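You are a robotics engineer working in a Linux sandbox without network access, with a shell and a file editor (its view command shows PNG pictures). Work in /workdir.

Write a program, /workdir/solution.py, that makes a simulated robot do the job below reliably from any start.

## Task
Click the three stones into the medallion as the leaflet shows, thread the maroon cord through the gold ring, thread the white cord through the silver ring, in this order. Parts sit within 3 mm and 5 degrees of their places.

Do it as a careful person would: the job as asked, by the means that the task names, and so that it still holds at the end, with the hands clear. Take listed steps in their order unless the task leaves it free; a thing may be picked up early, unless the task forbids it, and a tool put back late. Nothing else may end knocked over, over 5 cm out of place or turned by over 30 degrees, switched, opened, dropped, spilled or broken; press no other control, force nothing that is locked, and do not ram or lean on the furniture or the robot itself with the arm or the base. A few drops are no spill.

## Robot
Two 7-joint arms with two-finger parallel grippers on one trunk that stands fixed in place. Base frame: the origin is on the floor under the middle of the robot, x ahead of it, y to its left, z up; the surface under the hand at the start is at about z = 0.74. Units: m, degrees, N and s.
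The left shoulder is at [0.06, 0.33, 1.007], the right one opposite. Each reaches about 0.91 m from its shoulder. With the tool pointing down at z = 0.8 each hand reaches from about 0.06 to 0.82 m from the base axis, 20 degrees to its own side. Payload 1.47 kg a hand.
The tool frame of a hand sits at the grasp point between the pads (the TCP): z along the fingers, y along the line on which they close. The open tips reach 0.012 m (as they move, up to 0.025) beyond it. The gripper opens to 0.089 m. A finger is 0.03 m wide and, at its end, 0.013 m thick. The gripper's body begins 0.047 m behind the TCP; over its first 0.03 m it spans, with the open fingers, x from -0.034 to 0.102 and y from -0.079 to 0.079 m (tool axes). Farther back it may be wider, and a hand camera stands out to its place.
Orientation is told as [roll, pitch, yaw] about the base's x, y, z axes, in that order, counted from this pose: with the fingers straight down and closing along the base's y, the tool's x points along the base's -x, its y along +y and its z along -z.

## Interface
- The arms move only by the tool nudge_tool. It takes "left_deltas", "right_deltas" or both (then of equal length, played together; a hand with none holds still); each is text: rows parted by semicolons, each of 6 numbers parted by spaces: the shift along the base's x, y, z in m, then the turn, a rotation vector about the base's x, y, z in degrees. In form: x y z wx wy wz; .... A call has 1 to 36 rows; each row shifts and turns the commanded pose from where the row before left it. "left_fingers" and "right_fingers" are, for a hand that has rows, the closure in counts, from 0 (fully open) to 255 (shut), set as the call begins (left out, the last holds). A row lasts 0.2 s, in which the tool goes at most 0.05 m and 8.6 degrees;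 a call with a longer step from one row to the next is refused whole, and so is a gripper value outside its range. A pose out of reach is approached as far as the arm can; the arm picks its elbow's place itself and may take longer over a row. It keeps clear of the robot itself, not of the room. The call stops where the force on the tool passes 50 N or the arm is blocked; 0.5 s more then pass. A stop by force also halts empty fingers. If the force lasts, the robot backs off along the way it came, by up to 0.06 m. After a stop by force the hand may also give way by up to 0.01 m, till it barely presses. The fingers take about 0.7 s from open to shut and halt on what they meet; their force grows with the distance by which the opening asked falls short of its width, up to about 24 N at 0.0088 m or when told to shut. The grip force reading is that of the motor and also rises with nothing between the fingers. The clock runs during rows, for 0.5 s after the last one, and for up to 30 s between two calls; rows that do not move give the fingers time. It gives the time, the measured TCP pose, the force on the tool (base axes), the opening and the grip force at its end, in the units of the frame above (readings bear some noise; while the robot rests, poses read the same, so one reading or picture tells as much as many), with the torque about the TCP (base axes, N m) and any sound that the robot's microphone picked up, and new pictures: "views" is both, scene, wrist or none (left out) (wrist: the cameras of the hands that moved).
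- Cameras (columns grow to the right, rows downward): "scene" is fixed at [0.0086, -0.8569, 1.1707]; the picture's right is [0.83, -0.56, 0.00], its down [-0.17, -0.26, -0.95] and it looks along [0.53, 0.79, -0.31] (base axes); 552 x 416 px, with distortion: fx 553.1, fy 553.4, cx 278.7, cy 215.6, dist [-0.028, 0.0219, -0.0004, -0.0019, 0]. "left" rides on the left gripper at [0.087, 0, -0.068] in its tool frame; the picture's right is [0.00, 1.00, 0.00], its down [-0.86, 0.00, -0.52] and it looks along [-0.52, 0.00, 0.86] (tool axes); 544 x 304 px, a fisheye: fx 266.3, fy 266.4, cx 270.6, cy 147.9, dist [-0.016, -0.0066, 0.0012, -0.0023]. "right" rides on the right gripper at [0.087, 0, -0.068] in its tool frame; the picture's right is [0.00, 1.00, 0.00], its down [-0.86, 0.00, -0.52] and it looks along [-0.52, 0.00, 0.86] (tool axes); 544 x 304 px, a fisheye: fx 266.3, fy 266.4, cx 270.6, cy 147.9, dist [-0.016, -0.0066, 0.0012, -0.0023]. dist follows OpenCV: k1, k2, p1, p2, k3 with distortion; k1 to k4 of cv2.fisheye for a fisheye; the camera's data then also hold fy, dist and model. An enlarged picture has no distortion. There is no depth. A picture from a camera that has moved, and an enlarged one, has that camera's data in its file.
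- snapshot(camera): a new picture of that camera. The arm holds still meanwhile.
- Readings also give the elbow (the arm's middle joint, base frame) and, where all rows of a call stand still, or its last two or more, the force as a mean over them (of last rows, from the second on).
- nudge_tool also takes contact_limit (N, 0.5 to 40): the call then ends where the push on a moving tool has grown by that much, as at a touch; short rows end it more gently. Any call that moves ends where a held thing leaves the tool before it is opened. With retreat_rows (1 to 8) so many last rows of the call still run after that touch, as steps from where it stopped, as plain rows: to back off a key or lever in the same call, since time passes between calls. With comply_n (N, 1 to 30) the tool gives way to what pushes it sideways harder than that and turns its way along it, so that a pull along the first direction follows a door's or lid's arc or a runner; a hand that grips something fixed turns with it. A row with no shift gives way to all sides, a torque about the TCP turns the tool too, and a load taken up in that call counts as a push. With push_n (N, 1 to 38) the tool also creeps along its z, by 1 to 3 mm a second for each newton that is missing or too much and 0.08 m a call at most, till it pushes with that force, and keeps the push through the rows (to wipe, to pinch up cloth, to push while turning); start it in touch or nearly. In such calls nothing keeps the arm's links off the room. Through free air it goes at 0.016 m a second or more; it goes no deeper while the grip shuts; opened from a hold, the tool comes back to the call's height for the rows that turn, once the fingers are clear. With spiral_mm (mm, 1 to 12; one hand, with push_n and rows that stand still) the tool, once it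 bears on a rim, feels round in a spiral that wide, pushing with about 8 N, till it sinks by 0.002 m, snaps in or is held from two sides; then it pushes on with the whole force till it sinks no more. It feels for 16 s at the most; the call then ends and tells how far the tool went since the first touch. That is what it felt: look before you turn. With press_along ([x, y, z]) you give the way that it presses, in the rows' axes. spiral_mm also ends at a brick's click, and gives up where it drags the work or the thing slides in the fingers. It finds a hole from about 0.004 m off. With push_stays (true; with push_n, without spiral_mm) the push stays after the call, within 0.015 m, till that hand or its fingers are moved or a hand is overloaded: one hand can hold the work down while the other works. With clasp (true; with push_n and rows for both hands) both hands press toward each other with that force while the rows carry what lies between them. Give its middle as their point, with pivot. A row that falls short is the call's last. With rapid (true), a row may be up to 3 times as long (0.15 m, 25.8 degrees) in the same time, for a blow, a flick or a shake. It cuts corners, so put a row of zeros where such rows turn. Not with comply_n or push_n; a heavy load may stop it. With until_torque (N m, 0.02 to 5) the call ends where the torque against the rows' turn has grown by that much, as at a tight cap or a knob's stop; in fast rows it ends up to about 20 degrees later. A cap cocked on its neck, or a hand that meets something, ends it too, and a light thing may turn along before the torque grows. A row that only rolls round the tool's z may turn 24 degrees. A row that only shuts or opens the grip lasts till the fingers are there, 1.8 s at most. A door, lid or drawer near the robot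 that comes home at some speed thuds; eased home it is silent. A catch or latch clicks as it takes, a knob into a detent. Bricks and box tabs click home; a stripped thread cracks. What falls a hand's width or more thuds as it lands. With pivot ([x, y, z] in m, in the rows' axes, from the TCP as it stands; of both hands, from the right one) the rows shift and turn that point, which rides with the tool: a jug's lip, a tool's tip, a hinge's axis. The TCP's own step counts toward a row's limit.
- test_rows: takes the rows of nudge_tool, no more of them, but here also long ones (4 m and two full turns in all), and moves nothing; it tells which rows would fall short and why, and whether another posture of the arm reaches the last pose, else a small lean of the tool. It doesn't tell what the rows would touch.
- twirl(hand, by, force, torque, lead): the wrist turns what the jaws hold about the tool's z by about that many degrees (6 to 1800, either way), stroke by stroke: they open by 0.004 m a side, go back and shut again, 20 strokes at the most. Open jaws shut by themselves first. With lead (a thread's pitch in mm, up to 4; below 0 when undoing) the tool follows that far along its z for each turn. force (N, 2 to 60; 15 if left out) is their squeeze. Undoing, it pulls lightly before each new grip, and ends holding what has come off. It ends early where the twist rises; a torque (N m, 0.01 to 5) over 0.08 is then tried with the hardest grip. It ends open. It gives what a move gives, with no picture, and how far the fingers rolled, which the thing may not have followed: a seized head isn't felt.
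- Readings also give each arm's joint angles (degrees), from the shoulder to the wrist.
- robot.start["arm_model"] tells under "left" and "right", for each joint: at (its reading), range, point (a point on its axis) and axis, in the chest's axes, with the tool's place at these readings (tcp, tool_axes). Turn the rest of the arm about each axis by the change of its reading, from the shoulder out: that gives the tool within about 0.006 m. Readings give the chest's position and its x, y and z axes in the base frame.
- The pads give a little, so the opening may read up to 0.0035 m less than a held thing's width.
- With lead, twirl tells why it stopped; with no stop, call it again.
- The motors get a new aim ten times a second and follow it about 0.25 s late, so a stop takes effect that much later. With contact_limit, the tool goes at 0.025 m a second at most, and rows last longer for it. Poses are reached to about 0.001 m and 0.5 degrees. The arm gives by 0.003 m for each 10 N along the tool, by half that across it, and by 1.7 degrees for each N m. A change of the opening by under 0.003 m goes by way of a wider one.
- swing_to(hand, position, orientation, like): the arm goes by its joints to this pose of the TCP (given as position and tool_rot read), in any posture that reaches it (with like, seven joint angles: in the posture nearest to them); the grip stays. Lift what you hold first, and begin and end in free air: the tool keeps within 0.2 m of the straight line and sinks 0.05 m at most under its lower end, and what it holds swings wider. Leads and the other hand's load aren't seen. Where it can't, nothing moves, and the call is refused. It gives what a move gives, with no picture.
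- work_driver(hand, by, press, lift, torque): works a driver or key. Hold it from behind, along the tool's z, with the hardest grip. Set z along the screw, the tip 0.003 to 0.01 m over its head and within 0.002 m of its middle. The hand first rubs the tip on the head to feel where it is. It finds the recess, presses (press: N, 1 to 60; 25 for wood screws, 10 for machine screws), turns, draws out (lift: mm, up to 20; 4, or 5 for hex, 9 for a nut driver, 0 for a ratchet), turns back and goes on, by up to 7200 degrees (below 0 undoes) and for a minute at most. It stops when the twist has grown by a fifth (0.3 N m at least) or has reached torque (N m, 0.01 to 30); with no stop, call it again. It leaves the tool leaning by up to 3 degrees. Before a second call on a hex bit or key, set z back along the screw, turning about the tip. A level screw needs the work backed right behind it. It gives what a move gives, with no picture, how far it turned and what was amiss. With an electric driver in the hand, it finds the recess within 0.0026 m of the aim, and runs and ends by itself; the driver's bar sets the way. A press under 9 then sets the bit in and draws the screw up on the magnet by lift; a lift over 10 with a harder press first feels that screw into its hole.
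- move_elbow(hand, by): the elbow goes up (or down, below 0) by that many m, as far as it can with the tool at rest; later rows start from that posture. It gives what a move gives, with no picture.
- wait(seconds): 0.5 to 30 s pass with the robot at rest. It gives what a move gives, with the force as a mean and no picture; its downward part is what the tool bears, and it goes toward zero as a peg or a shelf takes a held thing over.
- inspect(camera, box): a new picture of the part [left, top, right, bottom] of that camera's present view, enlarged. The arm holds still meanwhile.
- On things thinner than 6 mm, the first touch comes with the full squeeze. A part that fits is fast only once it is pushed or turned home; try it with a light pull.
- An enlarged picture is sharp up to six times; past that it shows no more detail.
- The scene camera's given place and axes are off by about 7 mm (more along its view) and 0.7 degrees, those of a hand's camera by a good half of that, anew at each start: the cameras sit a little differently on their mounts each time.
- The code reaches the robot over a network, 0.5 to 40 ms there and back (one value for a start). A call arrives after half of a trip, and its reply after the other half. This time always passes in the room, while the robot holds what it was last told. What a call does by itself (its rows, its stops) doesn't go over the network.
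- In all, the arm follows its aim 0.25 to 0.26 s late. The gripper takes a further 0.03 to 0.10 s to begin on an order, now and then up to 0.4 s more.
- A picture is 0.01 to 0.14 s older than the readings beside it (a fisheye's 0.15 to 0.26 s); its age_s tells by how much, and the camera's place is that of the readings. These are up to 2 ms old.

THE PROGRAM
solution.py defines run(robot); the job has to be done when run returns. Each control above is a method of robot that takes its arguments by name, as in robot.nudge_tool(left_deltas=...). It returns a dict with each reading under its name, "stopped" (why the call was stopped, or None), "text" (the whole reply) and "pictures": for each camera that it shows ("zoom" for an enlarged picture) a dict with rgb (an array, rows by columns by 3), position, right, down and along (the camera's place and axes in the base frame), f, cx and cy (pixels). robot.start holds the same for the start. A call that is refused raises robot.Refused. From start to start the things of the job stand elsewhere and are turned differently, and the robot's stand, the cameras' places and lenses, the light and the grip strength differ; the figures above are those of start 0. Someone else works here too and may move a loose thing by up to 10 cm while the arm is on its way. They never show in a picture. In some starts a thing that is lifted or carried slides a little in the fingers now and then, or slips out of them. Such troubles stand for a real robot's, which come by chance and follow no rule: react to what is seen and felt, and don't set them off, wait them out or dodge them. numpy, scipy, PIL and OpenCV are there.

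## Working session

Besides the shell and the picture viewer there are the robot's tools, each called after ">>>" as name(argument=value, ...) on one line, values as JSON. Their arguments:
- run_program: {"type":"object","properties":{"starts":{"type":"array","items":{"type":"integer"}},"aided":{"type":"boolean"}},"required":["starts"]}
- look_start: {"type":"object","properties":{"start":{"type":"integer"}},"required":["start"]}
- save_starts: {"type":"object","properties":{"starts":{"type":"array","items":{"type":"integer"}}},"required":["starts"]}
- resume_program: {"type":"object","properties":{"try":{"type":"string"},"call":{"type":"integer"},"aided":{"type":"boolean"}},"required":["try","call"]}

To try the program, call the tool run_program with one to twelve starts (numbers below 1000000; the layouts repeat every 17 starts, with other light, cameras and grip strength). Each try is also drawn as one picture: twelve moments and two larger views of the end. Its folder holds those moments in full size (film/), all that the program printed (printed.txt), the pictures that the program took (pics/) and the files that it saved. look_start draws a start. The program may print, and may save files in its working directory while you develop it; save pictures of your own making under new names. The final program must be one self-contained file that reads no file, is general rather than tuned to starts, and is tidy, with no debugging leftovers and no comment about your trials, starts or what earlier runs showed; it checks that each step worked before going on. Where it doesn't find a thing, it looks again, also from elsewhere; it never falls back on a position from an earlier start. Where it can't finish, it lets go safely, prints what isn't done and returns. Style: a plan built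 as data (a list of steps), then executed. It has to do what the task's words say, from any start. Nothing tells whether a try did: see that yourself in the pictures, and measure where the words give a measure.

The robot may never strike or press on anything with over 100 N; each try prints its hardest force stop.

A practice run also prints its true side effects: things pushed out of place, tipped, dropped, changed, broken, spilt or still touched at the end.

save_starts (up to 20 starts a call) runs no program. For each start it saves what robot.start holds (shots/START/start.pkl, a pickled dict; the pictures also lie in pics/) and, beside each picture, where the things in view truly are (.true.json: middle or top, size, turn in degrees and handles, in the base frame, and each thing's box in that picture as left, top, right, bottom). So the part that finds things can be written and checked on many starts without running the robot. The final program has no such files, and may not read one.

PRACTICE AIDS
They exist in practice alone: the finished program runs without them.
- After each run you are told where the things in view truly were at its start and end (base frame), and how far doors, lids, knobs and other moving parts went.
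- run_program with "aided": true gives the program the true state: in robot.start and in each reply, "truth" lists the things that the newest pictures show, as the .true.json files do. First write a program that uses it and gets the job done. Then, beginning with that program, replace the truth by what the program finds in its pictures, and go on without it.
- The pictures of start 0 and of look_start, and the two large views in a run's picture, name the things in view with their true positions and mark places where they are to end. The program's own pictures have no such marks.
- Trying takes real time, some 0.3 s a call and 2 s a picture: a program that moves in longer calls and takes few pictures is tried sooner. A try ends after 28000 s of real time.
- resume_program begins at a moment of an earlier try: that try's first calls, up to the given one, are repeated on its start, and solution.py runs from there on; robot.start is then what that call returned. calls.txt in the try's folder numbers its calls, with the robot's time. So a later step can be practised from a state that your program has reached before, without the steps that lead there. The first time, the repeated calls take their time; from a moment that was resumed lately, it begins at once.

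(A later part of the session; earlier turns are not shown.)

```bash
cd /workdir && cat dev/e4.py && echo ------- && cat dev/e5.py && echo ------- && cat dev/e8.py && cat mont.py && cat shots/1/*.true.json | head -150
```

```text
def settle(A,P,tol=0.0003,**k):
    P=np.array(P); A.go(P,hold=2,**k)
    for i in range(4):
        e=P-A.p
        if np.abs(e).max()<tol: break
        A.go(A.cp+e,hold=1,tag='fix')
def main(robot):
    T=truth(robot.start); M=np.array([0.3941,-0.0948,0.8205])
    L,R=Arm(robot,'left'),Arm(robot,'right')
    L.go([0.3,0.4,1.0])
    for n,dx,off,err,f in (('green stone',0,0,0,160),('red stone',-0.0197,-0.007,0.001,180),('blue stone',0.0197,0.007,0.002,180)):
        P=np.array(T[n]['centre'])+[off-0.0005,0,0]
        R.go(P+[0,0,0.12],fingers=f)
        P[2]=0.7810
        settle(R,P+[0,0,0.015])
        R.zoom(P-[0,0,0.024],50,'pre')
        settle(R,P,step=0.01)
        R.go(fingers=255,hold=4,tag='grip')
        R.go(R.cp+[0,0,0.09],step=0.02)
        R.zoom(R.p-[0,0,0.024],50,'held')
        C=M+[dx+off,err,0]; C[2]=0.852
        R.go(C+[0,0,0.02]); settle(R,C)
        R.zoom(M,110,'over')
        R.go(R.cp-[0,0,0.014],step=0.001,contact_limit=3,tag='touch')
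        R.zoom(M+[dx,0,0],50,'touch')
        if err==0:
            for F in (5,10,15,20):
                R.go(hold=5,push_n=F,tag='push%d'%F)
        else:
            R.go(hold=3,push_n=18,spiral_mm=4,tag='spiral')
        R.zoom(M+[dx,0,0],50,'pushed')
        R.go(fingers=f,hold=3); r=R.go(R.cp+[0,0,0.04],step=0.01,views='wrist')
        print(truth(r).get(n),truth(r).get('gold medallion'))
        R.zoom(M,70,'after')
-------
E_=np.r_[np.array([-3.205,-0.481,2.962])*1e-3,np.radians([0.027,0.275,0.094])]
def cam(p):
    A=np.array([p['right'],p['down'],p['along']]); return p['position']+E_[:3]@A, Rot.from_rotvec(E_[3:]).as_matrix().T@A
def ray(p,uv):
    o,A=cam(p); d=np.array([(uv[0]-p['cx'])/p['f'],(uv[1]-p['cy'])/p['f'],1])@A; return o,d/np.linalg.norm(d)
def main(robot):
    T=truth(robot.start); M=np.array([0.3941,-0.0948,0.8205]); ring=M+[0,-0.0387,0]
    L,R=Arm(robot,'left'),Arm(robot,'right')
    L.go([0.30,0.2,1.0])
    R.go([0.38,-0.35,0.95],ori(0,0,-90),fingers=205)
    G=np.array([0.383,-0.208-0.18,0.785])
    R.go(G,hold=2)
    R.go(G-[0,0,0.02],step=0.002,contact_limit=2,tag='touch')
    R.go(R.cp+[0,0,0.0003],fingers=255,hold=4,tag='close')
    R.go([0.40,-0.33,0.98],step=0.015)
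    R.go(ring+[0.073,-0.06,0.21],ori(),step=0.015,hold=5)
    L.go(ring+[0.0,0.16,0.12],Rot.from_euler('x',-45,degrees=True).as_matrix()@ori(0,0,-90+360) if 0 else Rot.from_euler('x',-35,degrees=True).as_matrix()@ori(0,0,60),hold=2)
    R.snap(); L.snap()
    r=robot.inspect(camera='right',box=[220,0,320,100]); p=r['pictures']['zoom']; print({k:v for k,v in p.items() if k!='rgb'})
    l=np.log(cv2.GaussianBlur(p['rgb'].astype(np.float32)+4,(0,0),1)); b=l[...,2]-(l[...,0]+l[...,1])/2; b-=np.median(b)
    n,lab,st,_=cv2.connectedComponentsWithStats((b>0.35).astype(np.uint8))
    for i in range(1,n):
        if st[i,4]>200:
            ys,xs=np.nonzero(lab==i); k=ys<ys.min()+8; uv=(xs[k].mean(),ys[k].mean()); print(st[i],uv,ray(p,uv))
    scene_zoom(robot,R.p-[0,0,0.12],150)
    r=robot.inspect(camera='right',box=[220,0,320,10]); p=r['pictures']['zoom']; print({k:v for k,v in p.items() if k!='rgb'})
-------
E_=np.r_[np.array([-3.205,-0.481,2.962])*1e-3,np.radians([0.027,0.275,0.094])]
def cam(p):
    A=np.array([p['right'],p['down'],p['along']]); return p['position']+E_[:3]@A, Rot.from_rotvec(E_[3:]).as_matrix().T@A
def ray(p,uv):
    o,A=cam(p); d=np.array([(uv[0]-p['cx'])/p['f'],(uv[1]-p['cy'])/p['f'],1])@A; return o,d/np.linalg.norm(d)
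def tip(robot):
    r=robot.inspect(camera='right',box=[220,0,320,100]); p=r['pictures']['zoom']
    l=np.log(cv2.GaussianBlur(p['rgb'].astype(np.float32)+4,(0,0),1)); b=l[...,2]-(l[...,0]+l[...,1])/2; b-=np.median(b)
    n,lab,st,_=cv2.connectedComponentsWithStats((b>0.35).astype(np.uint8))
    i=1+np.argmax(st[1:,3]); ys,xs=np.nonzero(lab==i); k=ys<ys.min()+8
    print('   tip',round(xs[k].mean(),1),round(ys[k].mean(),1))
    return ray(p,(xs[k].mean(),ys[k].mean()))
def ease(A,P,Q,n):
    p,R=A.cp.copy(),A.cR.copy(); Q=R if Q is None else Q
    w=Rot.from_matrix(Q@R.T).as_rotvec()
    s=np.arange(1,n+1)/n; s=s-np.sin(2*np.pi*s)/(2*np.pi)
    A.path([(p+(P-p)*t,Rot.from_rotvec(w*t).as_matrix()@R) for t in s],step=0.05)
def main(robot):
    M=np.array([0.3941,-0.0948,0.8205]); ring=M+[0,-0.0387,0]
    L,R=Arm(robot,'left'),Arm(robot,'right')
    ease(R,R.cp+[-0.01,0.015,0.02],None,8); robot.wait(seconds=4)
    o,r=tip(robot)
    t=o+r*0.265
    def look():
        R.zoom(ring,50); L.zoom(ring+[0,0,0.0],140)
    ease(R,R.cp+ring-t-r*0.025,None,10); robot.wait(seconds=3); look()
    ease(R,R.cp+r*0.06,None,16); robot.wait(seconds=1); look()
    def pose(edge,th):
        Q=ori(0,-th,0); return ring+edge-Q@[0.015,0,0.0237],Q
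    ease(R,*pose([0.055,0,0.085],15),14); look()
    ease(R,*pose([0.045,0,0.04],20),12); R.zoom(ring,120); L.zoom(ring,140)
    ease(R,*pose([0.02,0,0.015],25),12); R.zoom(ring,120); L.zoom(ring,140)
    R.go(fingers=200,hold=4); L.zoom(ring,140)
    R.go(R.cp+[0.0,0,0.08],hold=3); R.snap(); L.snap()
    R.go(ring+[0.04,0,0.2],ori(),hold=3); L.go([0.3,0.4,1.0]); R.snap(); R.zoom(ring,50); scene_zoom(robot,ring,100)
import sys
from PIL import Image, ImageDraw
def mont(files,out,cols=3,w=552):
    ims=[Image.open(f).convert('RGB') if isinstance(f,str) else f for f in files]
    ims=[im.resize((w,int(im.height*w/im.width)),Image.BICUBIC) for im in ims]
    rows=[ims[i:i+cols] for i in range(0,len(ims),cols)]
    H=sum(max(i.height for i in r) for r in rows)
    M=Image.new('RGB',(w*cols,H)); y=0; k=0
    for r in rows:
        for i,im in enumerate(r):
            M.paste(im,(i*w,y))
            if isinstance(files[k],str): ImageDraw.Draw(M).text((i*w+2,y+2),'/'.join(files[k].split('/')[-3::2]),fill=(0,255,255))
            k+=1
        y+=max(i.height for i in r)
    M.save(out)
if __name__=='__main__':
    mont(sys.argv[4:],sys.argv[1],int(sys.argv[2]),int(sys.argv[3]))cat: 'shots/1/*.true.json': No such file or directory
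```

```bash
cd /workdir && ls shots/1 shots/1/pics; cat shots/1/pics/*left*.true.json | head -c 4000; echo; cat runs/010_start1/printed.txt | tail -20; cat runs/006_start1/printed.txt | cut -c1-260
```

```text
shots/1:
pics
start.pkl

shots/1/pics:
000_left.json
000_left.png
000_left.true.json
000_right.json
000_right.png
000_right.true.json
000_scene.json
000_scene.png
000_scene.true.json
{"time_s": 0.0, "things": [{"name": "green stone", "centre": [0.264, -0.223, 0.757], "size": [0.02, 0.02, 0.011], "yaw": 143.0, "tilt": 0, "foot_top_z": [0.752, 0.763], "box": [100, -4, 116, 12]}, {"name": "red stone", "centre": [0.232, -0.036, 0.757], "size": [0.013, 0.013, 0.011], "yaw": 54.0, "tilt": 0, "foot_top_z": [0.752, 0.763], "box": [210, -40, 220, -30]}, {"name": "blue stone", "centre": [0.261, -0.115, 0.757], "size": [0.013, 0.013, 0.011], "yaw": -101.0, "tilt": 0, "foot_top_z": [0.752, 0.763], "box": [160, -15, 171, -5]}, {"name": "maroon cord", "centre": [0.394, 0.144, 0.753], "corners": [[0.384, 0.245, 0.753], [0.379, 0.02, 0.753], [0.41, 0.046, 0.753], [0.404, 0.245, 0.753]], "top_z": 0.753, "box": [255, 54, 395, 83]}, {"name": "gold ring", "top": [0.395, -0.056, 0.821], "size": [0.02, 0.02], "yaw": 0.0}, {"name": "white cord", "centre": [0.394, -0.332, 0.753], "corners": [[0.379, -0.208, 0.753], [0.385, -0.433, 0.753], [0.405, -0.433, 0.753], [0.41, -0.234, 0.753]], "top_z": 0.753, "box": [42, 65, 124, 98]}, {"name": "silver ring", "top": [0.395, -0.134, 0.821], "size": [0.02, 0.02], "yaw": -180.0}, {"name": "gold medallion", "centre": [0.395, -0.095, 0.821], "size": [0.105, 0.056, 0.018], "yaw": -90.0, "tilt": 0, "foot_top_z": [0.812, 0.829], "box": [134, 59, 205, 102]}, {"name": "yellow work board", "centre": [0.385, -0.095, 0.778], "size": [0.82, 0.36, 0.077], "yaw":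 -90.0, "tilt": 0, "foot_top_z": [0.74, 0.817], "box": [-5, -28, 463, 157]}, {"name": "blue rope", "centre": [0.598, 0.075, 0.747], "corners": [[0.598, 0.17, 0.748], [0.598, -0.02, 0.748], [0.598, -0.02, 0.748], [0.598, 0.17, 0.748]], "top_z": 0.748, "box": [237, 167, 336, 174]}, {"name": "blue rope brass end", "centre": [0.598, -0.038, 0.748], "size": [0.015, 0.015, 0.04], "yaw": 178.0, "tilt": 90, "foot_top_z": [0.74, 0.755], "box": [218, 168, 239, 176]}, {"name": "red rope brass end", "centre": [0.628, 0.108, 0.748], "size": [0.015, 0.015, 0.04], "yaw": -1.0, "tilt": 90, "foot_top_z": [0.74, 0.755], "box": [293, 179, 313, 188]}, {"name": "yellow rope", "centre": [0.598, -0.265, 0.747], "corners": [[0.598, -0.125, 0.748], [0.598, -0.405, 0.748], [0.598, -0.405, 0.748], [0.598, -0.125, 0.748]], "top_z": 0.748, "box": [79, 164, 184, 175]}, {"name": "blue rope brass end", "centre": [0.598, 0.188, 0.748], "size": [0.015, 0.015, 0.04], "yaw": -1.0, "tilt": 90, "foot_top_z": [0.74, 0.755], "box": [334, 167, 354, 175]}, {"name": "yellow rope brass end", "centre": [0.598, -0.107, 0.748], "size": [0.015, 0.015, 0.04], "yaw": -1.0, "tilt": 90, "foot_top_z": [0.74, 0.755], "box": [183, 167, 204, 175]}, {"name": "red rope brass end", "centre": [0.628, -0.298, 0.748], "size": [0.015, 0.015, 0.04], "yaw": 178.0, "tilt": 90, "foot_top_z": [0.74, 0.755], "box": [111, 176, 125, 185]}]}
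 right t 22.7 p [ 0.459  -0.1765  1.0505] err [ 0.2  1.1 -0.7] rot [-0.1, 0.0, 0.2] w 0.0008 g 27.8 F [ 0.1  0.5 -0.1] J [89.2, -21.6, -57.8, 113.4, -18.6, 79.2, -143.3]  []
   tip 296.1 244.3
 right t 29.8 p [ 0.441  -0.1372  1.0438] err [-0.4435  0.0832 -0.3173] rot [-0.1, 0.0, 0.2] w 0.0008 g 27.9 F [-0.5 -0.1 -0.2] J [90.7, -19.5, -55.2, 114.6, -16.3, 77.4, -139.4]  []
 right t 37.2 p [ 0.4488 -0.1354  0.9844] err [-0.6556  0.5422 -0.2698] rot [-0.1, 0.0, 0.2] w 0.0003 g 28.4 F [ 0.3 -1.2 -0.2] J [91.3, -15.1, -59.7, 121.5, -14.2, 66.9, -142.0]  []
 right t 42.1 p [ 0.4573 -0.1325  0.9316] err [-0.1549  1.     -0.6747] rot [0.0, -14.7, 0.0] w 0.0003 g 28.0 F [ 1.  -0.1  0.3] J [83.6, -17.4, -52.7, 137.3, -31.1, 44.5, -128.6]  []
 right t 45.1 p [ 0.4451 -0.1335  0.8885] err [0.0105 0.     0.599 ] rot [0.0, -19.5, -0.1] w 0.0003 g 27.5 F [-0.7 -0.3  0.3] J [79.4, -14.5, -50.4, 145.7, -40.4, 32.3, -119.2]  []
 right t 48.2 p [ 0.4165 -0.1331  0.8631] err [-1.1786  0.4    -0.2188] rot [-0.1, -24.4, -0.1] w 0.0003 g 28.1 F [-1.5 -0.3  0. ] J [73.2, -14.8, -44.0, 152.8, -56.1, 26.3, -102.8]  []
 right t 50.0 p [ 0.4165 -0.1331  0.863 ] err [-1.1786  0.4    -0.3188] rot [-0.1, -24.4, -0.1] w 0.0195 g 0.0 F [ 0.1 -0.4  1. ] J [73.2, -14.8, -44.0, 152.8, -56.1, 26.3, -102.8]  []
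 right t 51.6 p [ 0.4182 -0.1325  0.9423] err [ 0.5214  1.     -1.0188] rot [0.1, -24.6, -0.1] w 0.0195 g 0.1 F [0.1 0.1 0. ] J [75.3, -28.8, -39.8, 148.1, -49.4, 44.2, -110.6]  []
 right t 53.6 p [ 0.4334 -0.1334  1.0211] err [-0.7  0.1  0.6] rot [0.1, 0.3, 0.1] w 0.0195 g 0.1 F [ 0.  -0.2 -0.2] J [90.1, -20.0, -54.7, 118.8, -16.6, 73.9, -138.2]  []
 left t 56.1 p [0.2998 0.399  1.0011] err [-0.2 -1.   1.1] rot [-19.6, 29.9, 54.8] w 0.0891 g 0.0 F [0.1 0.2 0.5] J [12.3, -43.5, -43.4, 142.6, 5.0, 84.4, -140.0]  []
 left t 3.3 p [0.3004 0.3999 1.    ] err [ 0.4 -0.1  0. ] rot [0.0, 0.0, 0.1] w 0.0891 g 0.0 F [-0.6 -0.1  0.7] J [33.6, -59.1, -33.8, 147.3, -28.6, 87.3, -163.8] None []
 right t 5.2 p [ 0.2645 -0.2224  0.8774] err [1.  0.6 0.4] rot [-0.2, 0.2, 0.1] w 0.0326 g 0.0 F [ 0.   0.  -0.3] J [68.0, -57.3, -41.6, 166.7, -37.2, 67.8, -121.6] None []
 right t 6.8 p [ 0.2646 -0.223   0.7955] err [ 1.1  0.  -0.5] rot [0.0, -0.1, 0.0] w 0.0326 g 0.1 F [ 0.4  0.  -0.1] J [68.4, -40.4, -54.9, 173.0, -49.0, 44.7, -119.7] None []
fix right t 7.7 p [ 0.263  -0.2226  0.7966] err [0.6 0.4 0.1] rot [0.0, -0.1, 0.0] w 0.0326 g 0.1 F [-0.3 -0.7  0. ] J [68.2, -41.0, -54.4, 173.2, -48.8, 45.1, -119.6] None []
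fix right t 8.8 p [ 0.2639 -0.2234  0.7955] err [ 1.   0.  -0.4] rot [0.1, -0.1, 0.0] w 0.0326 g 0.1 F [-0.7  0.   0. ] J [68.1, -40.7, -54.7, 173.2, -49.0, 44.8, -119.7] None []
fix right t 9.7 p [ 0.2634 -0.2226  0.7965] err [0.9 0.4 0.1] rot [0.0, -0.1, 0.0] w 0.0326 g 0.1 F [-0.5  0.3 -0.6] J [68.2, -41.0, -54.4, 173.2, -48.8, 45.1, -119.6] None []
fix right t 10.6 p [ 0.2622 -0.2232  0.7965] err [-0.4  0.2  0.6] rot [0.0, -0.1, 0.0] w 0.0326 g 0.0 F [-0.4  0.2 -0.3] J [67.9, -41.2, -54.3, 173.4, -48.9, 45.3, -119.6] None []
 right t 12.0 p [ 0.2634 -0.2232  0.7818] err [-0.1 -0.2  0.8] rot [0.0, -0.1, 0.0] w 0.0326 g 0.1 F [ 0.4  0.1 -0.1] J [70.4, -36.4, -58.5, 173.4, -51.8, 40.1, -118.3] None []
fix right t 12.9 p [ 0.2643 -0.2226  0.7808] err [0.7 0.2 0.6] rot [0.1, -0.1, 0.0] w 0.0326 g 0.1 F [ 0.8 -0.2 -0.1] J [70.7, -35.8, -58.9, 173.3, -51.8, 39.5, -118.3] None []
fix right t 13.9 p [ 0.2626 -0.2233  0.7806] err [-0.2 -0.1  0.2] rot [0.0, -0.1, 0.0] w 0.0326 g 0.0 F [ 0.2  0.3 -0.1] J [70.3, -36.1, -58.7, 173.6, -52.0, 39.7, -118.2] None []
fix right t 14.8 p [ 0.2636 -0.2228  0.7817] err [-0.1  0.1  0.9] rot [0.0, -0.1, 0.0] w 0.0326 g 0.1 F [0.3 0.3 0.4] J [70.5, -36.2, -58.6, 173.4, -51.7, 40.0, -118.3] None []
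fix right t 15.7 p [ 0.2636 -0.2228  0.7804] err [-0.   0.3  0.3] rot [0.0, -0.1, 0.0] w 0.0326 g 0.2 F [0.  0.1 0. ] J [70.6, -35.8, -58.8, 173.4, -51.9, 39.6, -118.2] None []
grip right t 17.9 p [ 0.2636 -0.2228  0.7804] err [-0.   0.3  0.3] rot [0.0, -0.1, 0.0] w 0.0202 g 28.0 F [ 0.2 -0.4 -0.6] J [70.6, -35.8, -58.8, 173.4, -51.9, 39.5, -118.2] None []
 right t 19.4 p [ 0.2633 -0.2227  0.8706] err [-0.3  0.4  0.5] rot [0.0, -0.1, 0.0] w 0.0202 g 27.9 F [-0.3  0.2 -0.9] J [67.0, -56.8, -41.9, 168.0, -37.8, 66.0, -121.7] None []
 right t 21.1 p [ 0.3941 -0.0936  0.8726] err [0.  1.2 0.6] rot [0.1, -0.2, 0.0] w 0.0202 g 28.1 F [0.  0.1 0. ] J [107.6, -11.8, -71.5, 137.7, -15.5, 47.0, -132.9] None []
 right t 22.2 p [ 0.3948 -0.0934  0.8532] err [0.7 1.4 1.2] rot [0.0, -0.1, 0.0] w 0.0202 g 27.5 F [-0.2  0.2 -0.4] J [113.0, -6.0, -77.7, 138.9, -8.8, 42.6, -138.1] None []
fix right t 23.2 p [ 0.3944 -0.0949  0.8511] err [1.  1.3 0.3] rot [0.0, -0.1, 0.0] w 0.0202 g 28.0 F [-0.2  0.5 -0.2] J [113.1, -5.9, -78.0, 139.2, -8.6, 42.2, -138.4] None []
fix right t 24.1 p [ 0.3936 -0.0954  0.8522] err [0.5 0.7 0.5] rot [0.0, -0.1, 0.0] w 0.0194 g 28.2 F [ 0.3  0.5 -1.7] J [112.3, -6.8, -77.1, 139.4, -9.8, 42.5, -137.5] None []
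fix right t 25.0 p [ 0.3937 -0.0954  0.8523] err [0.1 0.1 0.8] rot [0.0, -0.1, 0.0] w 0.0194 g 28.5 F [ 0.2  0.9 -0.3] J [112.3, -6.8, -77.1, 139.4, -9.8, 42.5, -137.5] None []
fix right t 26.0 p [ 0.3946 -0.0949  0.8512] err [ 0.6 -0.  -0. ] rot [0.0, -0.1, 0.0] w 0.0194 g 28.2 F [ 0.6 -0.3 -0.4] J [113.1, -5.9, -78.0, 139.2, -8.6, 42.2, -138.4] None []
touch right t 28.8 p [ 0.3947 -0.0938  0.844 ] err [0.7 1.1 6.8] rot [0.0, -0.1, 0.0] w 0.0194 g 27.9 F [ 0.4  0.3 -0.6] J [117.0, -1.4, -81.8, 139.6, -2.2, 40.6, -143.1] stopped in row 11 (right hand): the force on the tool changed by as much as was asked; th
push5 right t 30.6 p [ 0.395  -0.094   0.8434] err [ 0.3 -0.2 -0.6] rot [0.0, 0.0, 0.0] w 0.0194 g 28.5 F [-4.1 -2.4  9.6] J [118.9, 0.4, -83.8, 139.4, 0.6, 40.6, -145.3] None []
push10 right t 32.4 p [ 0.3951 -0.094   0.8434] err [0.1 0.  0. ] rot [0.0, 0.1, 0.0] w 0.0194 g 27.6 F [-5.2 -3.2 12.4] J [118.9, 0.8, -83.7, 139.4, 1.3, 40.6, -145.8] None []
push15 right t 34.1 p [ 0.3953 -0.0939  0.8432] err [ 0.2  0.1 -0.2] rot [-0.1, 0.1, 0.0] w 0.0194 g 28.3 F [-7.1 -6.  15.6] J [118.4, 2.1, -83.2, 139.2, 3.2, 40.8, -147.3] None []
push20 right t 35.8 p [ 0.3956 -0.0938  0.8421] err [ 0.3  0.1 -1.1] rot [-0.1, 0.2, 0.0] w 0.0194 g 28.1 F [-9.5 -5.5 19.9] J [116.9, 3.6, -81.8, 139.0, 5.6, 40.9, -149.1] None []
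 right t 38.2 p [ 0.3959 -0.0935  0.8426] err [0.3 0.3 0.5] rot [-0.1, 0.2, 0.0] w 0.0334 g 0.1 F [ 0.  -0.2 -0.7] J [117.3, 3.1, -82.1, 139.0, 4.8, 40.9, -148.5] None ['heard: pop']
 right t 39.8 p [ 0.3942 -0.0941  0.8771] err [-1.4 -0.3 -5. ] rot [0.1, 0.0, 0.0] w 0.0334 g 0.1 F [-0.4 -0.1 -0.5] J [107.3, -13.1, -71.1, 137.2, -16.6, 48.2, -132.1] None []
{'name': 'green stone', 'centre': [0.396, -0.094, 0.822], 'size': [0.02, 0.02, 0.011], 'yaw': 141.0, 'tilt': 0, 'foot_top_z': [0.816, 0.827]} {'name': 'gold medallion', 'centre': [0.395, -0.094, 0.821], 'size': [0.105, 0.056, 0.018], 'yaw': -91.0, 'tilt': 0, '
 right t 41.4 p [ 0.2238 -0.0365  0.8716] err [-0.7 -0.5 -5.4] rot [0.0, -0.2, 0.0] w 0.0264 g 0.1 F [ 0.  -1.1  0.9] J [104.0, -23.9, -43.5, 151.3, -22.0, 48.6, -101.9] None []
 right t 42.9 p [ 0.2235 -0.0371  0.7903] err [-1.  -1.1 -5.7] rot [0.1, 0.0, -0.1] w 0.0264 g 0.1 F [ 0.2  1.  -0.3] J [110.5, -6.8, -51.7, 156.2, -11.2, 28.5, -111.0] None []
fix right t 43.8 p [ 0.225  -0.0353  0.7962] err [-0.5 -0.4 -5.5] rot [0.1, 0.0, 0.0] w 0.0264 g 0.1 F [0.8 0.5 0.4] J [109.9, -7.9, -51.2, 155.6, -12.3, 29.9, -110.3] None []
fix right t 44.8 p [ 0.2242 -0.0359  0.7963] err [-0.8 -0.3 -5.2] rot [0.1, 0.0, 0.0] w 0.0264 g 0.0 F [ 0.3  0.2 -0.1] J [109.8, -8.1, -51.0, 155.7, -12.6, 29.9, -110.0] None []
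 right t 46.4 p [ 0.2236 -0.0364  0.7772] err [-0.9 -0.4 -3.8] rot [0.1, 0.0, 0.0] w 0.0264 g 0.0 F [ 0.2 -1.3  0.2] J [112.4, -2.4, -52.4, 156.4, -4.5, 25.1, -115.9] None []
fix right t 47.3 p [ 0.2245 -0.0359  0.78  ] err [-0.9 -0.3 -4.8] rot [0.1, 0.0, 0.0] w 0.0264 g 0.1 F [ 0.2 -0.1  0.4] J [112.0, -3.2, -52.3, 156.2, -5.7, 25.8, -115.1] None []
fix right t 48.2 p [ 0.2247 -0.0358  0.7811] err [-0.7 -0.1 -4.7] rot [0.1, 0.0, 0.0] w 0.0264 g 0.0 F [ 0.2 -0.2 -0.1] J [111.8, -3.5, -52.2, 156.2, -6.2, 26.1, -114.7] None []
grip right t 50.0 p [ 0.2246 -0.0358  0.7811] err [-0.8 -0.1 -4.7] rot [0.1, 0.0, 0.0] w 0.0126 g 28.1 F [ 0.3 -0.2  0.9] J [111.8, -3.5, -52.2, 156.2, -6.2, 26.1, -114.7] None []
 right t 51.5 p [ 0.2233 -0.0359  0.8721] err [-2.1 -0.2 -3.7] rot [0.1, 0.0, 0.0] w 0.0126 g 28.4 F [-0.1 -0.1  0.1] J [105.3, -24.4, -44.7, 151.1, -22.6, 49.0, -101.4] None []
 right t 52.9 p [ 0.3683 -0.0947  0.8682] err [ 0.9 -0.9 -3.8] rot [0.1, 0.0, 0.0] w 0.0126 g 28.2 F [0.4 0.7 0.2] J [105.2, -18.0, -67.2, 141.6, -22.5, 47.8, -125.4] None []
 right t 54.0 p [ 0.3675 -0.0943  0.848 ] err [ 0.1 -0.5 -4. ] rot [0.1, 0.0, 0.0] w 0.0126 g 28.0 F [ 0.3  0.1 -0.9] J [108.7, -14.1, -71.6, 143.2, -19.7, 43.0, -127.7] None []
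fix right t 54.9 p [ 0.3672 -0.0942  0.8519] err [-0.1 -0.9 -4.1] rot [0.1, 0.0, 0.0] w 0.0126 g 28.1 F [-0.2  0.5 -0.1] J [107.9, -14.9, -70.6, 143.0, -20.3, 43.9, -127.1] None []
fix right t 55.9 p [ 0.3666 -0.0934  0.8518] err [-0.9 -0.5 -4.3] rot [0.1, 0.0, 0.0] w 0.0126 g 27.8 F [-0.2  0.4 -0.1] J [108.0, -14.8, -70.5, 142.9, -20.2, 43.9, -127.0] None []
fix right t 56.8 p [ 0.3682 -0.0939  0.8519] err [-0.1 -0.6 -4.4] rot [0.1, 0.0, 0.0] w 0.0126 g 28.0 F [-0.7 -0.2  0. ] J [108.2, -14.6, -70.9, 142.8, -20.0, 43.8, -127.4] None []
fix right t 57.7 p [ 0.3665 -0.0934  0.8516] err [-1.  -0.2 -4.8] rot [0.1, 0.0, 0.0] w 0.0126 g 28.1 F [ 0.4  0.5 -0.3] J [108.0, -14.8, -70.5, 142.9, -20.1, 43.9, -127.1] None []
touch right t 60.8 p [ 0.3671 -0.0935  0.8436] err [-0.4 -0.3  1.2] rot [0.1, 0.0, 0.0] w 0.0126 g 28.4 F [0.5 0.2 0.7] J [109.8, -12.8, -72.7, 143.5, -18.4, 41.8, -128.5] stopped in row 12 (right hand): the force on the tool changed by as much as was asked; t
spiral right t 68.1 p [ 0.3679 -0.0953  0.8423] err [ 0.8 -1.8 -1.3] rot [1.0, 0.6, -0.8] w 0.0126 g 27.7 F [0.4 0.1 0.3] J [109.2, -12.9, -73.0, 143.8, -17.0, 41.1, -129.6] stopped in row 4 (right hand): it sank and bears again, or is held from two sides; the
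 right t 69.7 p [ 0.3679 -0.0953  0.8422] err [ 0.   0.  -0.1] rot [1.0, 0.6, -0.8] w 0.0267 g 0.0 F [ 0.1  0.1 -0.5] J [109.2, -12.9, -73.0, 143.8, -17.1, 41.1, -129.6] None []
 right t 71.2 p [ 0.3674 -0.0953  0.8829] err [-0.5  0.   0.6] rot [1.1, 0.5, -0.8] w 0.0267 g 0.1 F [0.3 0.3 0.2] J [101.6, -20.2, -63.4, 141.0, -22.1, 50.2, -125.1] None []
{'name': 'red stone', 'centre': [0.375, -0.095, 0.82], 'size': [0.013, 0.013, 0.011], 'yaw': 47.0, 'tilt': 0, 'foot_top_z': [0.815, 0.826]} {'name': 'gold medallion', 'centre': [0.395, -0.096, 0.821], 'size': [0.105, 0.056, 0.018], 'yaw': -93.0, 'tilt': 0, 'fo
 right t 72.5 p [ 0.2676 -0.1161  0.8784] err [ 0.1 -1.1  1.4] rot [1.1, 0.5, -0.8] w 0.0267 g 0.1 F [0.4 0.3 0.7] J [89.8, -37.7, -45.2, 157.1, -30.6, 55.0, -109.5] None []
 right t 74.0 p [ 0.2672 -0.1159  0.7961] err [-0.3 -0.9  0.1] rot [1.0, 0.6, -0.8] w 0.0267 g 0.1 F [0.4 0.6 0.1] J [95.6, -20.6, -56.8, 162.4, -30.5, 32.7, -112.3] None []
fix right t 75.0 p [ 0.268  -0.1155  0.7961] err [ 0.2 -1.4  0.2] rot [1.0, 0.6, -0.8] w 0.0267 g 0.2 F [ 0.2 -0.2 -0.3] J [95.8, -20.4, -57.0, 162.2, -30.3, 32.7, -112.5] None []
fix right t 75.9 p [ 0.2678 -0.1147  0.796 ] err [ 0.5 -1.1  0.2] rot [1.0, 0.6, -0.8] w 0.0267 g 0.0 F [0.4 0.  0. ] J [96.0, -20.3, -56.9, 162.2, -30.2, 32.6, -112.4] None []
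fix right t 76.8 p [ 0.2671 -0.1137  0.7963] err [0.1 0.2 0.5] rot [1.0, 0.6, -0.8] w 0.0267 g 0.1 F [0.2 0.2 0.4] J [96.1, -20.2, -56.9, 162.1, -30.0, 32.6, -112.4] None []
fix right t 77.8 p [ 0.2672 -0.1157  0.7953] err [-0.2 -0.5 -0.2] rot [1.0, 0.6, -0.8] w 0.0267 g 0.0 F [1.4 0.1 0.1] J [95.8, -20.2, -57.0, 162.4, -30.3, 32.4, -112.5] None []
 right t 79.2 p [ 0.2673 -0.1158  0.7816] err [-0.2 -0.8  0.6] rot [1.0, 0.6, -0.8] w 0.0267 g 0.1 F [-0.1  0.  -0.2] J [98.7, -16.1, -59.9, 162.9, -28.0, 28.0, -114.3] None []
fix right t 80.1 p [ 0.2677 -0.1143  0.7808] err [-0.  -0.1  0.4] rot [1.0, 0.6, -0.8] w 0.0267 g 0.0 F [ 0.3  0.1 -0.1] J [99.4, -15.5, -60.3, 162.7, -27.4, 27.5, -114.6] None []
fix right t 81.0 p [ 0.2682 -0.1154  0.7805] err [ 0.7 -0.5 -0.1] rot [1.0, 0.6, -0.8] w 0.0267 g 0.1 F [ 0.1 -0.2 -0.3] J [99.1, -15.6, -60.3, 162.8, -27.5, 27.6, -114.7] None []
fix right t 82.0 p [ 0.2674 -0.1144  0.7807] err [ 0.6  0.1 -0.4] rot [1.0, 0.6, -0.8] w 0.0267 g 0.0 F [ 0.1 -0.4  0.3] J [99.3, -15.5, -60.3, 162.8, -27.4, 27.5, -114.6] None []
fix right t 82.9 p [ 0.2675 -0.1152  0.7814] err [ 0.6 -0.1 -0. ] rot [1.0, 0.6, -0.8] w 0.0267 g 0.1 F [0.4 0.  0.8] J [98.8, -15.9, -60.0, 162.9, -27.8, 27.8, -114.4] None []
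grip right t 84.8 p [ 0.2676 -0.1152  0.7814] err [ 0.7 -0.1 -0. ] rot [1.0, 0.6, -0.8] w 0.013 g 27.1 F [-0.1  1.2  0.5] J [98.8, -15.9, -60.0, 162.9, -27.8, 27.8, -114.4] None []
 right t 86.4 p [ 0.267  -0.1151  0.872 ] err [0.1 0.  0.6] rot [1.1, 0.6, -0.8] w 0.013 g 27.7 F [-1.   0.5  0.2] J [90.1, -36.6, -45.9, 157.5, -30.7, 53.5, -109.5] None []
 right t 88.0 p [ 0.4225 -0.0915  0.874 ] err [1.7 1.3 2. ] rot [1.0, 0.5, -0.8] w 0.013 g 28.2 F [-0.2  0.   0.4] J [126.9, -8.6, -93.1, 132.7, -10.2, 47.1, -138.5] None []
 right t 89.1 p [ 0.4219 -0.0929  0.8528] err [ 1.1 -0.1  0.8] rot [1.0, 0.6, -0.8] w 0.013 g 27.4 F [-0.4 -0.3 -0.3] J [136.4, -12.0, -102.9, 134.0, -15.2, 44.2, -135.0] None []
fix right t 90.0 p [ 0.4207 -0.0927  0.8518] err [ 1.  -0.   0.6] rot [1.0, 0.6, -0.8] w 0.013 g 27.7 F [-0.3  0.5 -0.2] J [136.3, -12.0, -102.8, 134.2, -15.2, 44.0, -134.9] None []
touch right t 92.3 p [ 0.4205 -0.0922  0.8461] err [0.8 0.5 8.9] rot [1.0, 0.6, -0.8] w 0.013 g 28.1 F [0.3 0.4 1.4] J [138.2, -13.2, -104.7, 134.4, -17.0, 43.3, -133.6] stopped in row 8 (right hand): the force on the tool changed by as much as was asked; the 
spiral right t 99.2 p [ 0.4215 -0.0971  0.8425] err [ 1.  -4.9 -3.6] rot [0.7, 0.7, -0.4] w 0.013 g 28.2 F [ 0.7 -0.3 -0.2] J [137.5, -14.5, -104.6, 134.6, -19.1, 43.5, -132.9] stopped in row 4 (right hand): it sank and bears again, or is held from two sides; 
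 right t 100.8 p [ 0.4215 -0.0971  0.8425] err [0. 0. 0.] rot [0.7, 0.7, -0.4] w 0.0254 g 0.0 F [-0.3  0.4 -0.4] J [137.5, -14.5, -104.6, 134.6, -19.1, 43.5, -132.9] None []
 right t 102.4 p [ 0.4208 -0.0971  0.8821] err [-0.7  0.  -0.4] rot [0.8, 0.7, -0.4] w 0.0254 g 0.1 F [-0.7 -0.8 -0.7] J [118.4, -10.1, -84.8, 132.7, -12.0, 49.0, -137.9] None []
{'name': 'blue stone', 'centre': [0.415, -0.097, 0.82], 'size': [0.013, 0.013, 0.011], 'yaw': -103.0, 'tilt': 0, 'foot_top_z': [0.815, 0.826]} {'name': 'gold medallion', 'centre': [0.395, -0.096, 0.821], 'size': [0.105, 0.056, 0.018], 'yaw': -93.0, 'tilt': 0, 
```

View /workdir/runs/010_start1/film.png

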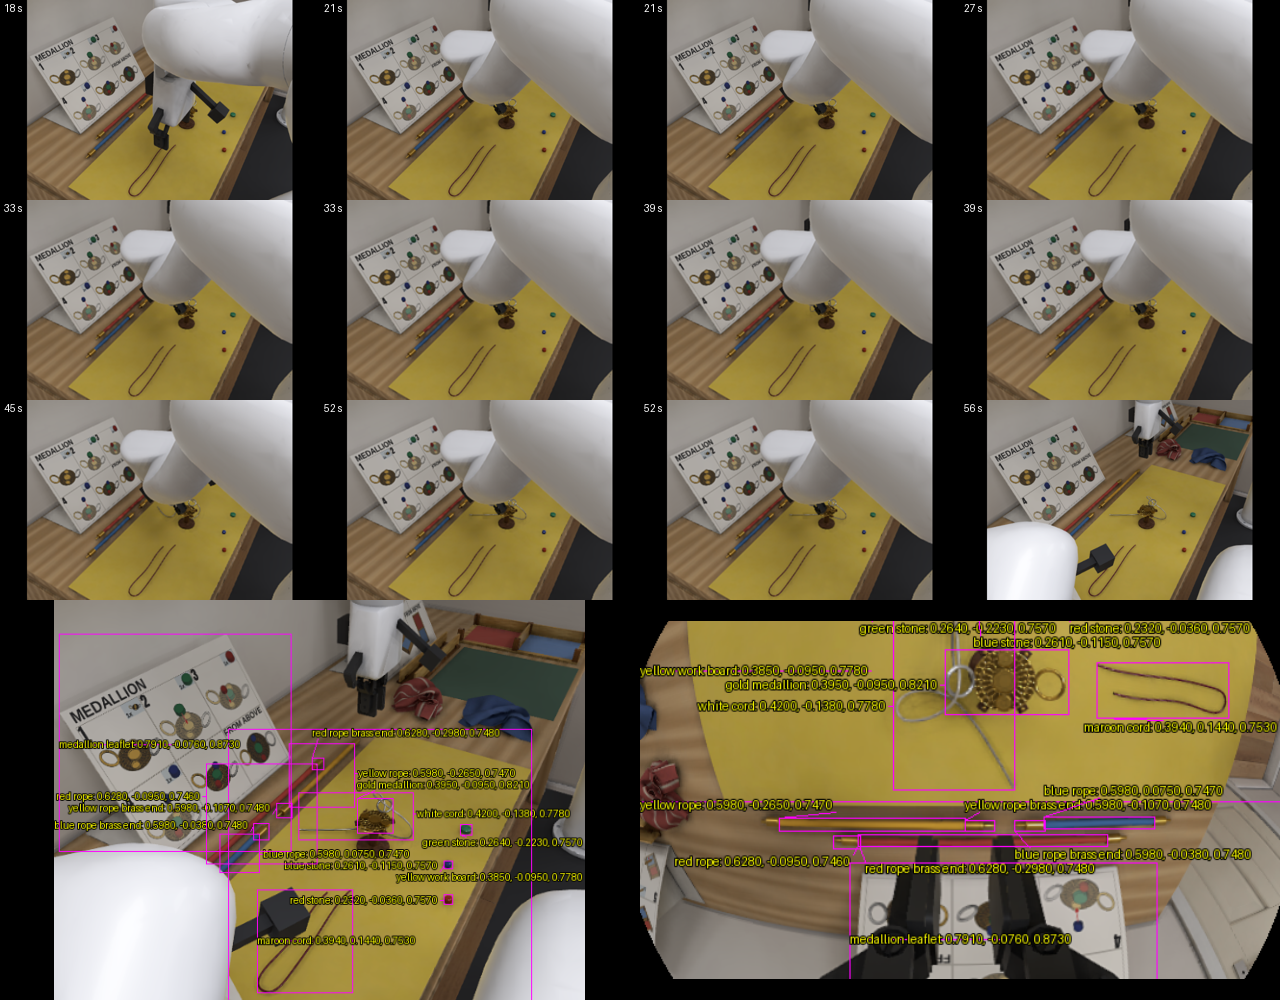

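```bash
cd /workdir && ls runs/006_start1/pics/*.png | head -30; python mont.py /tmp/a.png 4 400 $(ls runs/006_start1/pics/*zoom*.png | head -18); grep -n "snap\|pop" runs/006_start1/printed.txt | cut -c200-700
```

```text
runs/006_start1/pics/000_left.png
runs/006_start1/pics/000_right.png
runs/006_start1/pics/000_scene.png
runs/006_start1/pics/010_zoom.png
runs/006_start1/pics/019_zoom.png
runs/006_start1/pics/027_zoom.png
runs/006_start1/pics/030_zoom.png
runs/006_start1/pics/036_zoom.png
runs/006_start1/pics/038_right.png
runs/006_start1/pics/040_zoom.png
runs/006_start1/pics/045_zoom.png
runs/006_start1/pics/053_zoom.png
runs/006_start1/pics/061_zoom.png
runs/006_start1/pics/063_zoom.png
runs/006_start1/pics/066_zoom.png
runs/006_start1/pics/068_right.png
runs/006_start1/pics/069_zoom.png
runs/006_start1/pics/077_zoom.png
runs/006_start1/pics/087_zoom.png
runs/006_start1/pics/092_zoom.png
runs/006_start1/pics/094_zoom.png
runs/006_start1/pics/097_zoom.png
runs/006_start1/pics/099_right.png
runs/006_start1/pics/100_zoom.png
hand): the force on the tool changed by as much as was asked; the commanded pose now lies on the row's line, as far along as the tool got ['heard: snap', "stopped in row 11 (right hand): the force on the tool changed by as much as was asked; the commanded pose now lies on the row's line, as far along as the tool got"]

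 hand): the force on the tool changed by as much as was asked; the commanded pose now lies on the row's line, as far along as the tool got ['heard: snap', "stopped in row 12 (right hand): the force on the tool changed by as much as was asked; the commanded pose now lies on the row's line, as far along as the tool got"]
ight hand): it sank and bears again, or is held from two sides; the commanded pose is now the measured one ['the right tool went since the first touch: [0.0008, -0.0049, -0.0032]', 'heard: snap', 'stopped in row 4 (right hand): it sank and bears again, or is held from two sides; the commanded pose is now the measured one']
```

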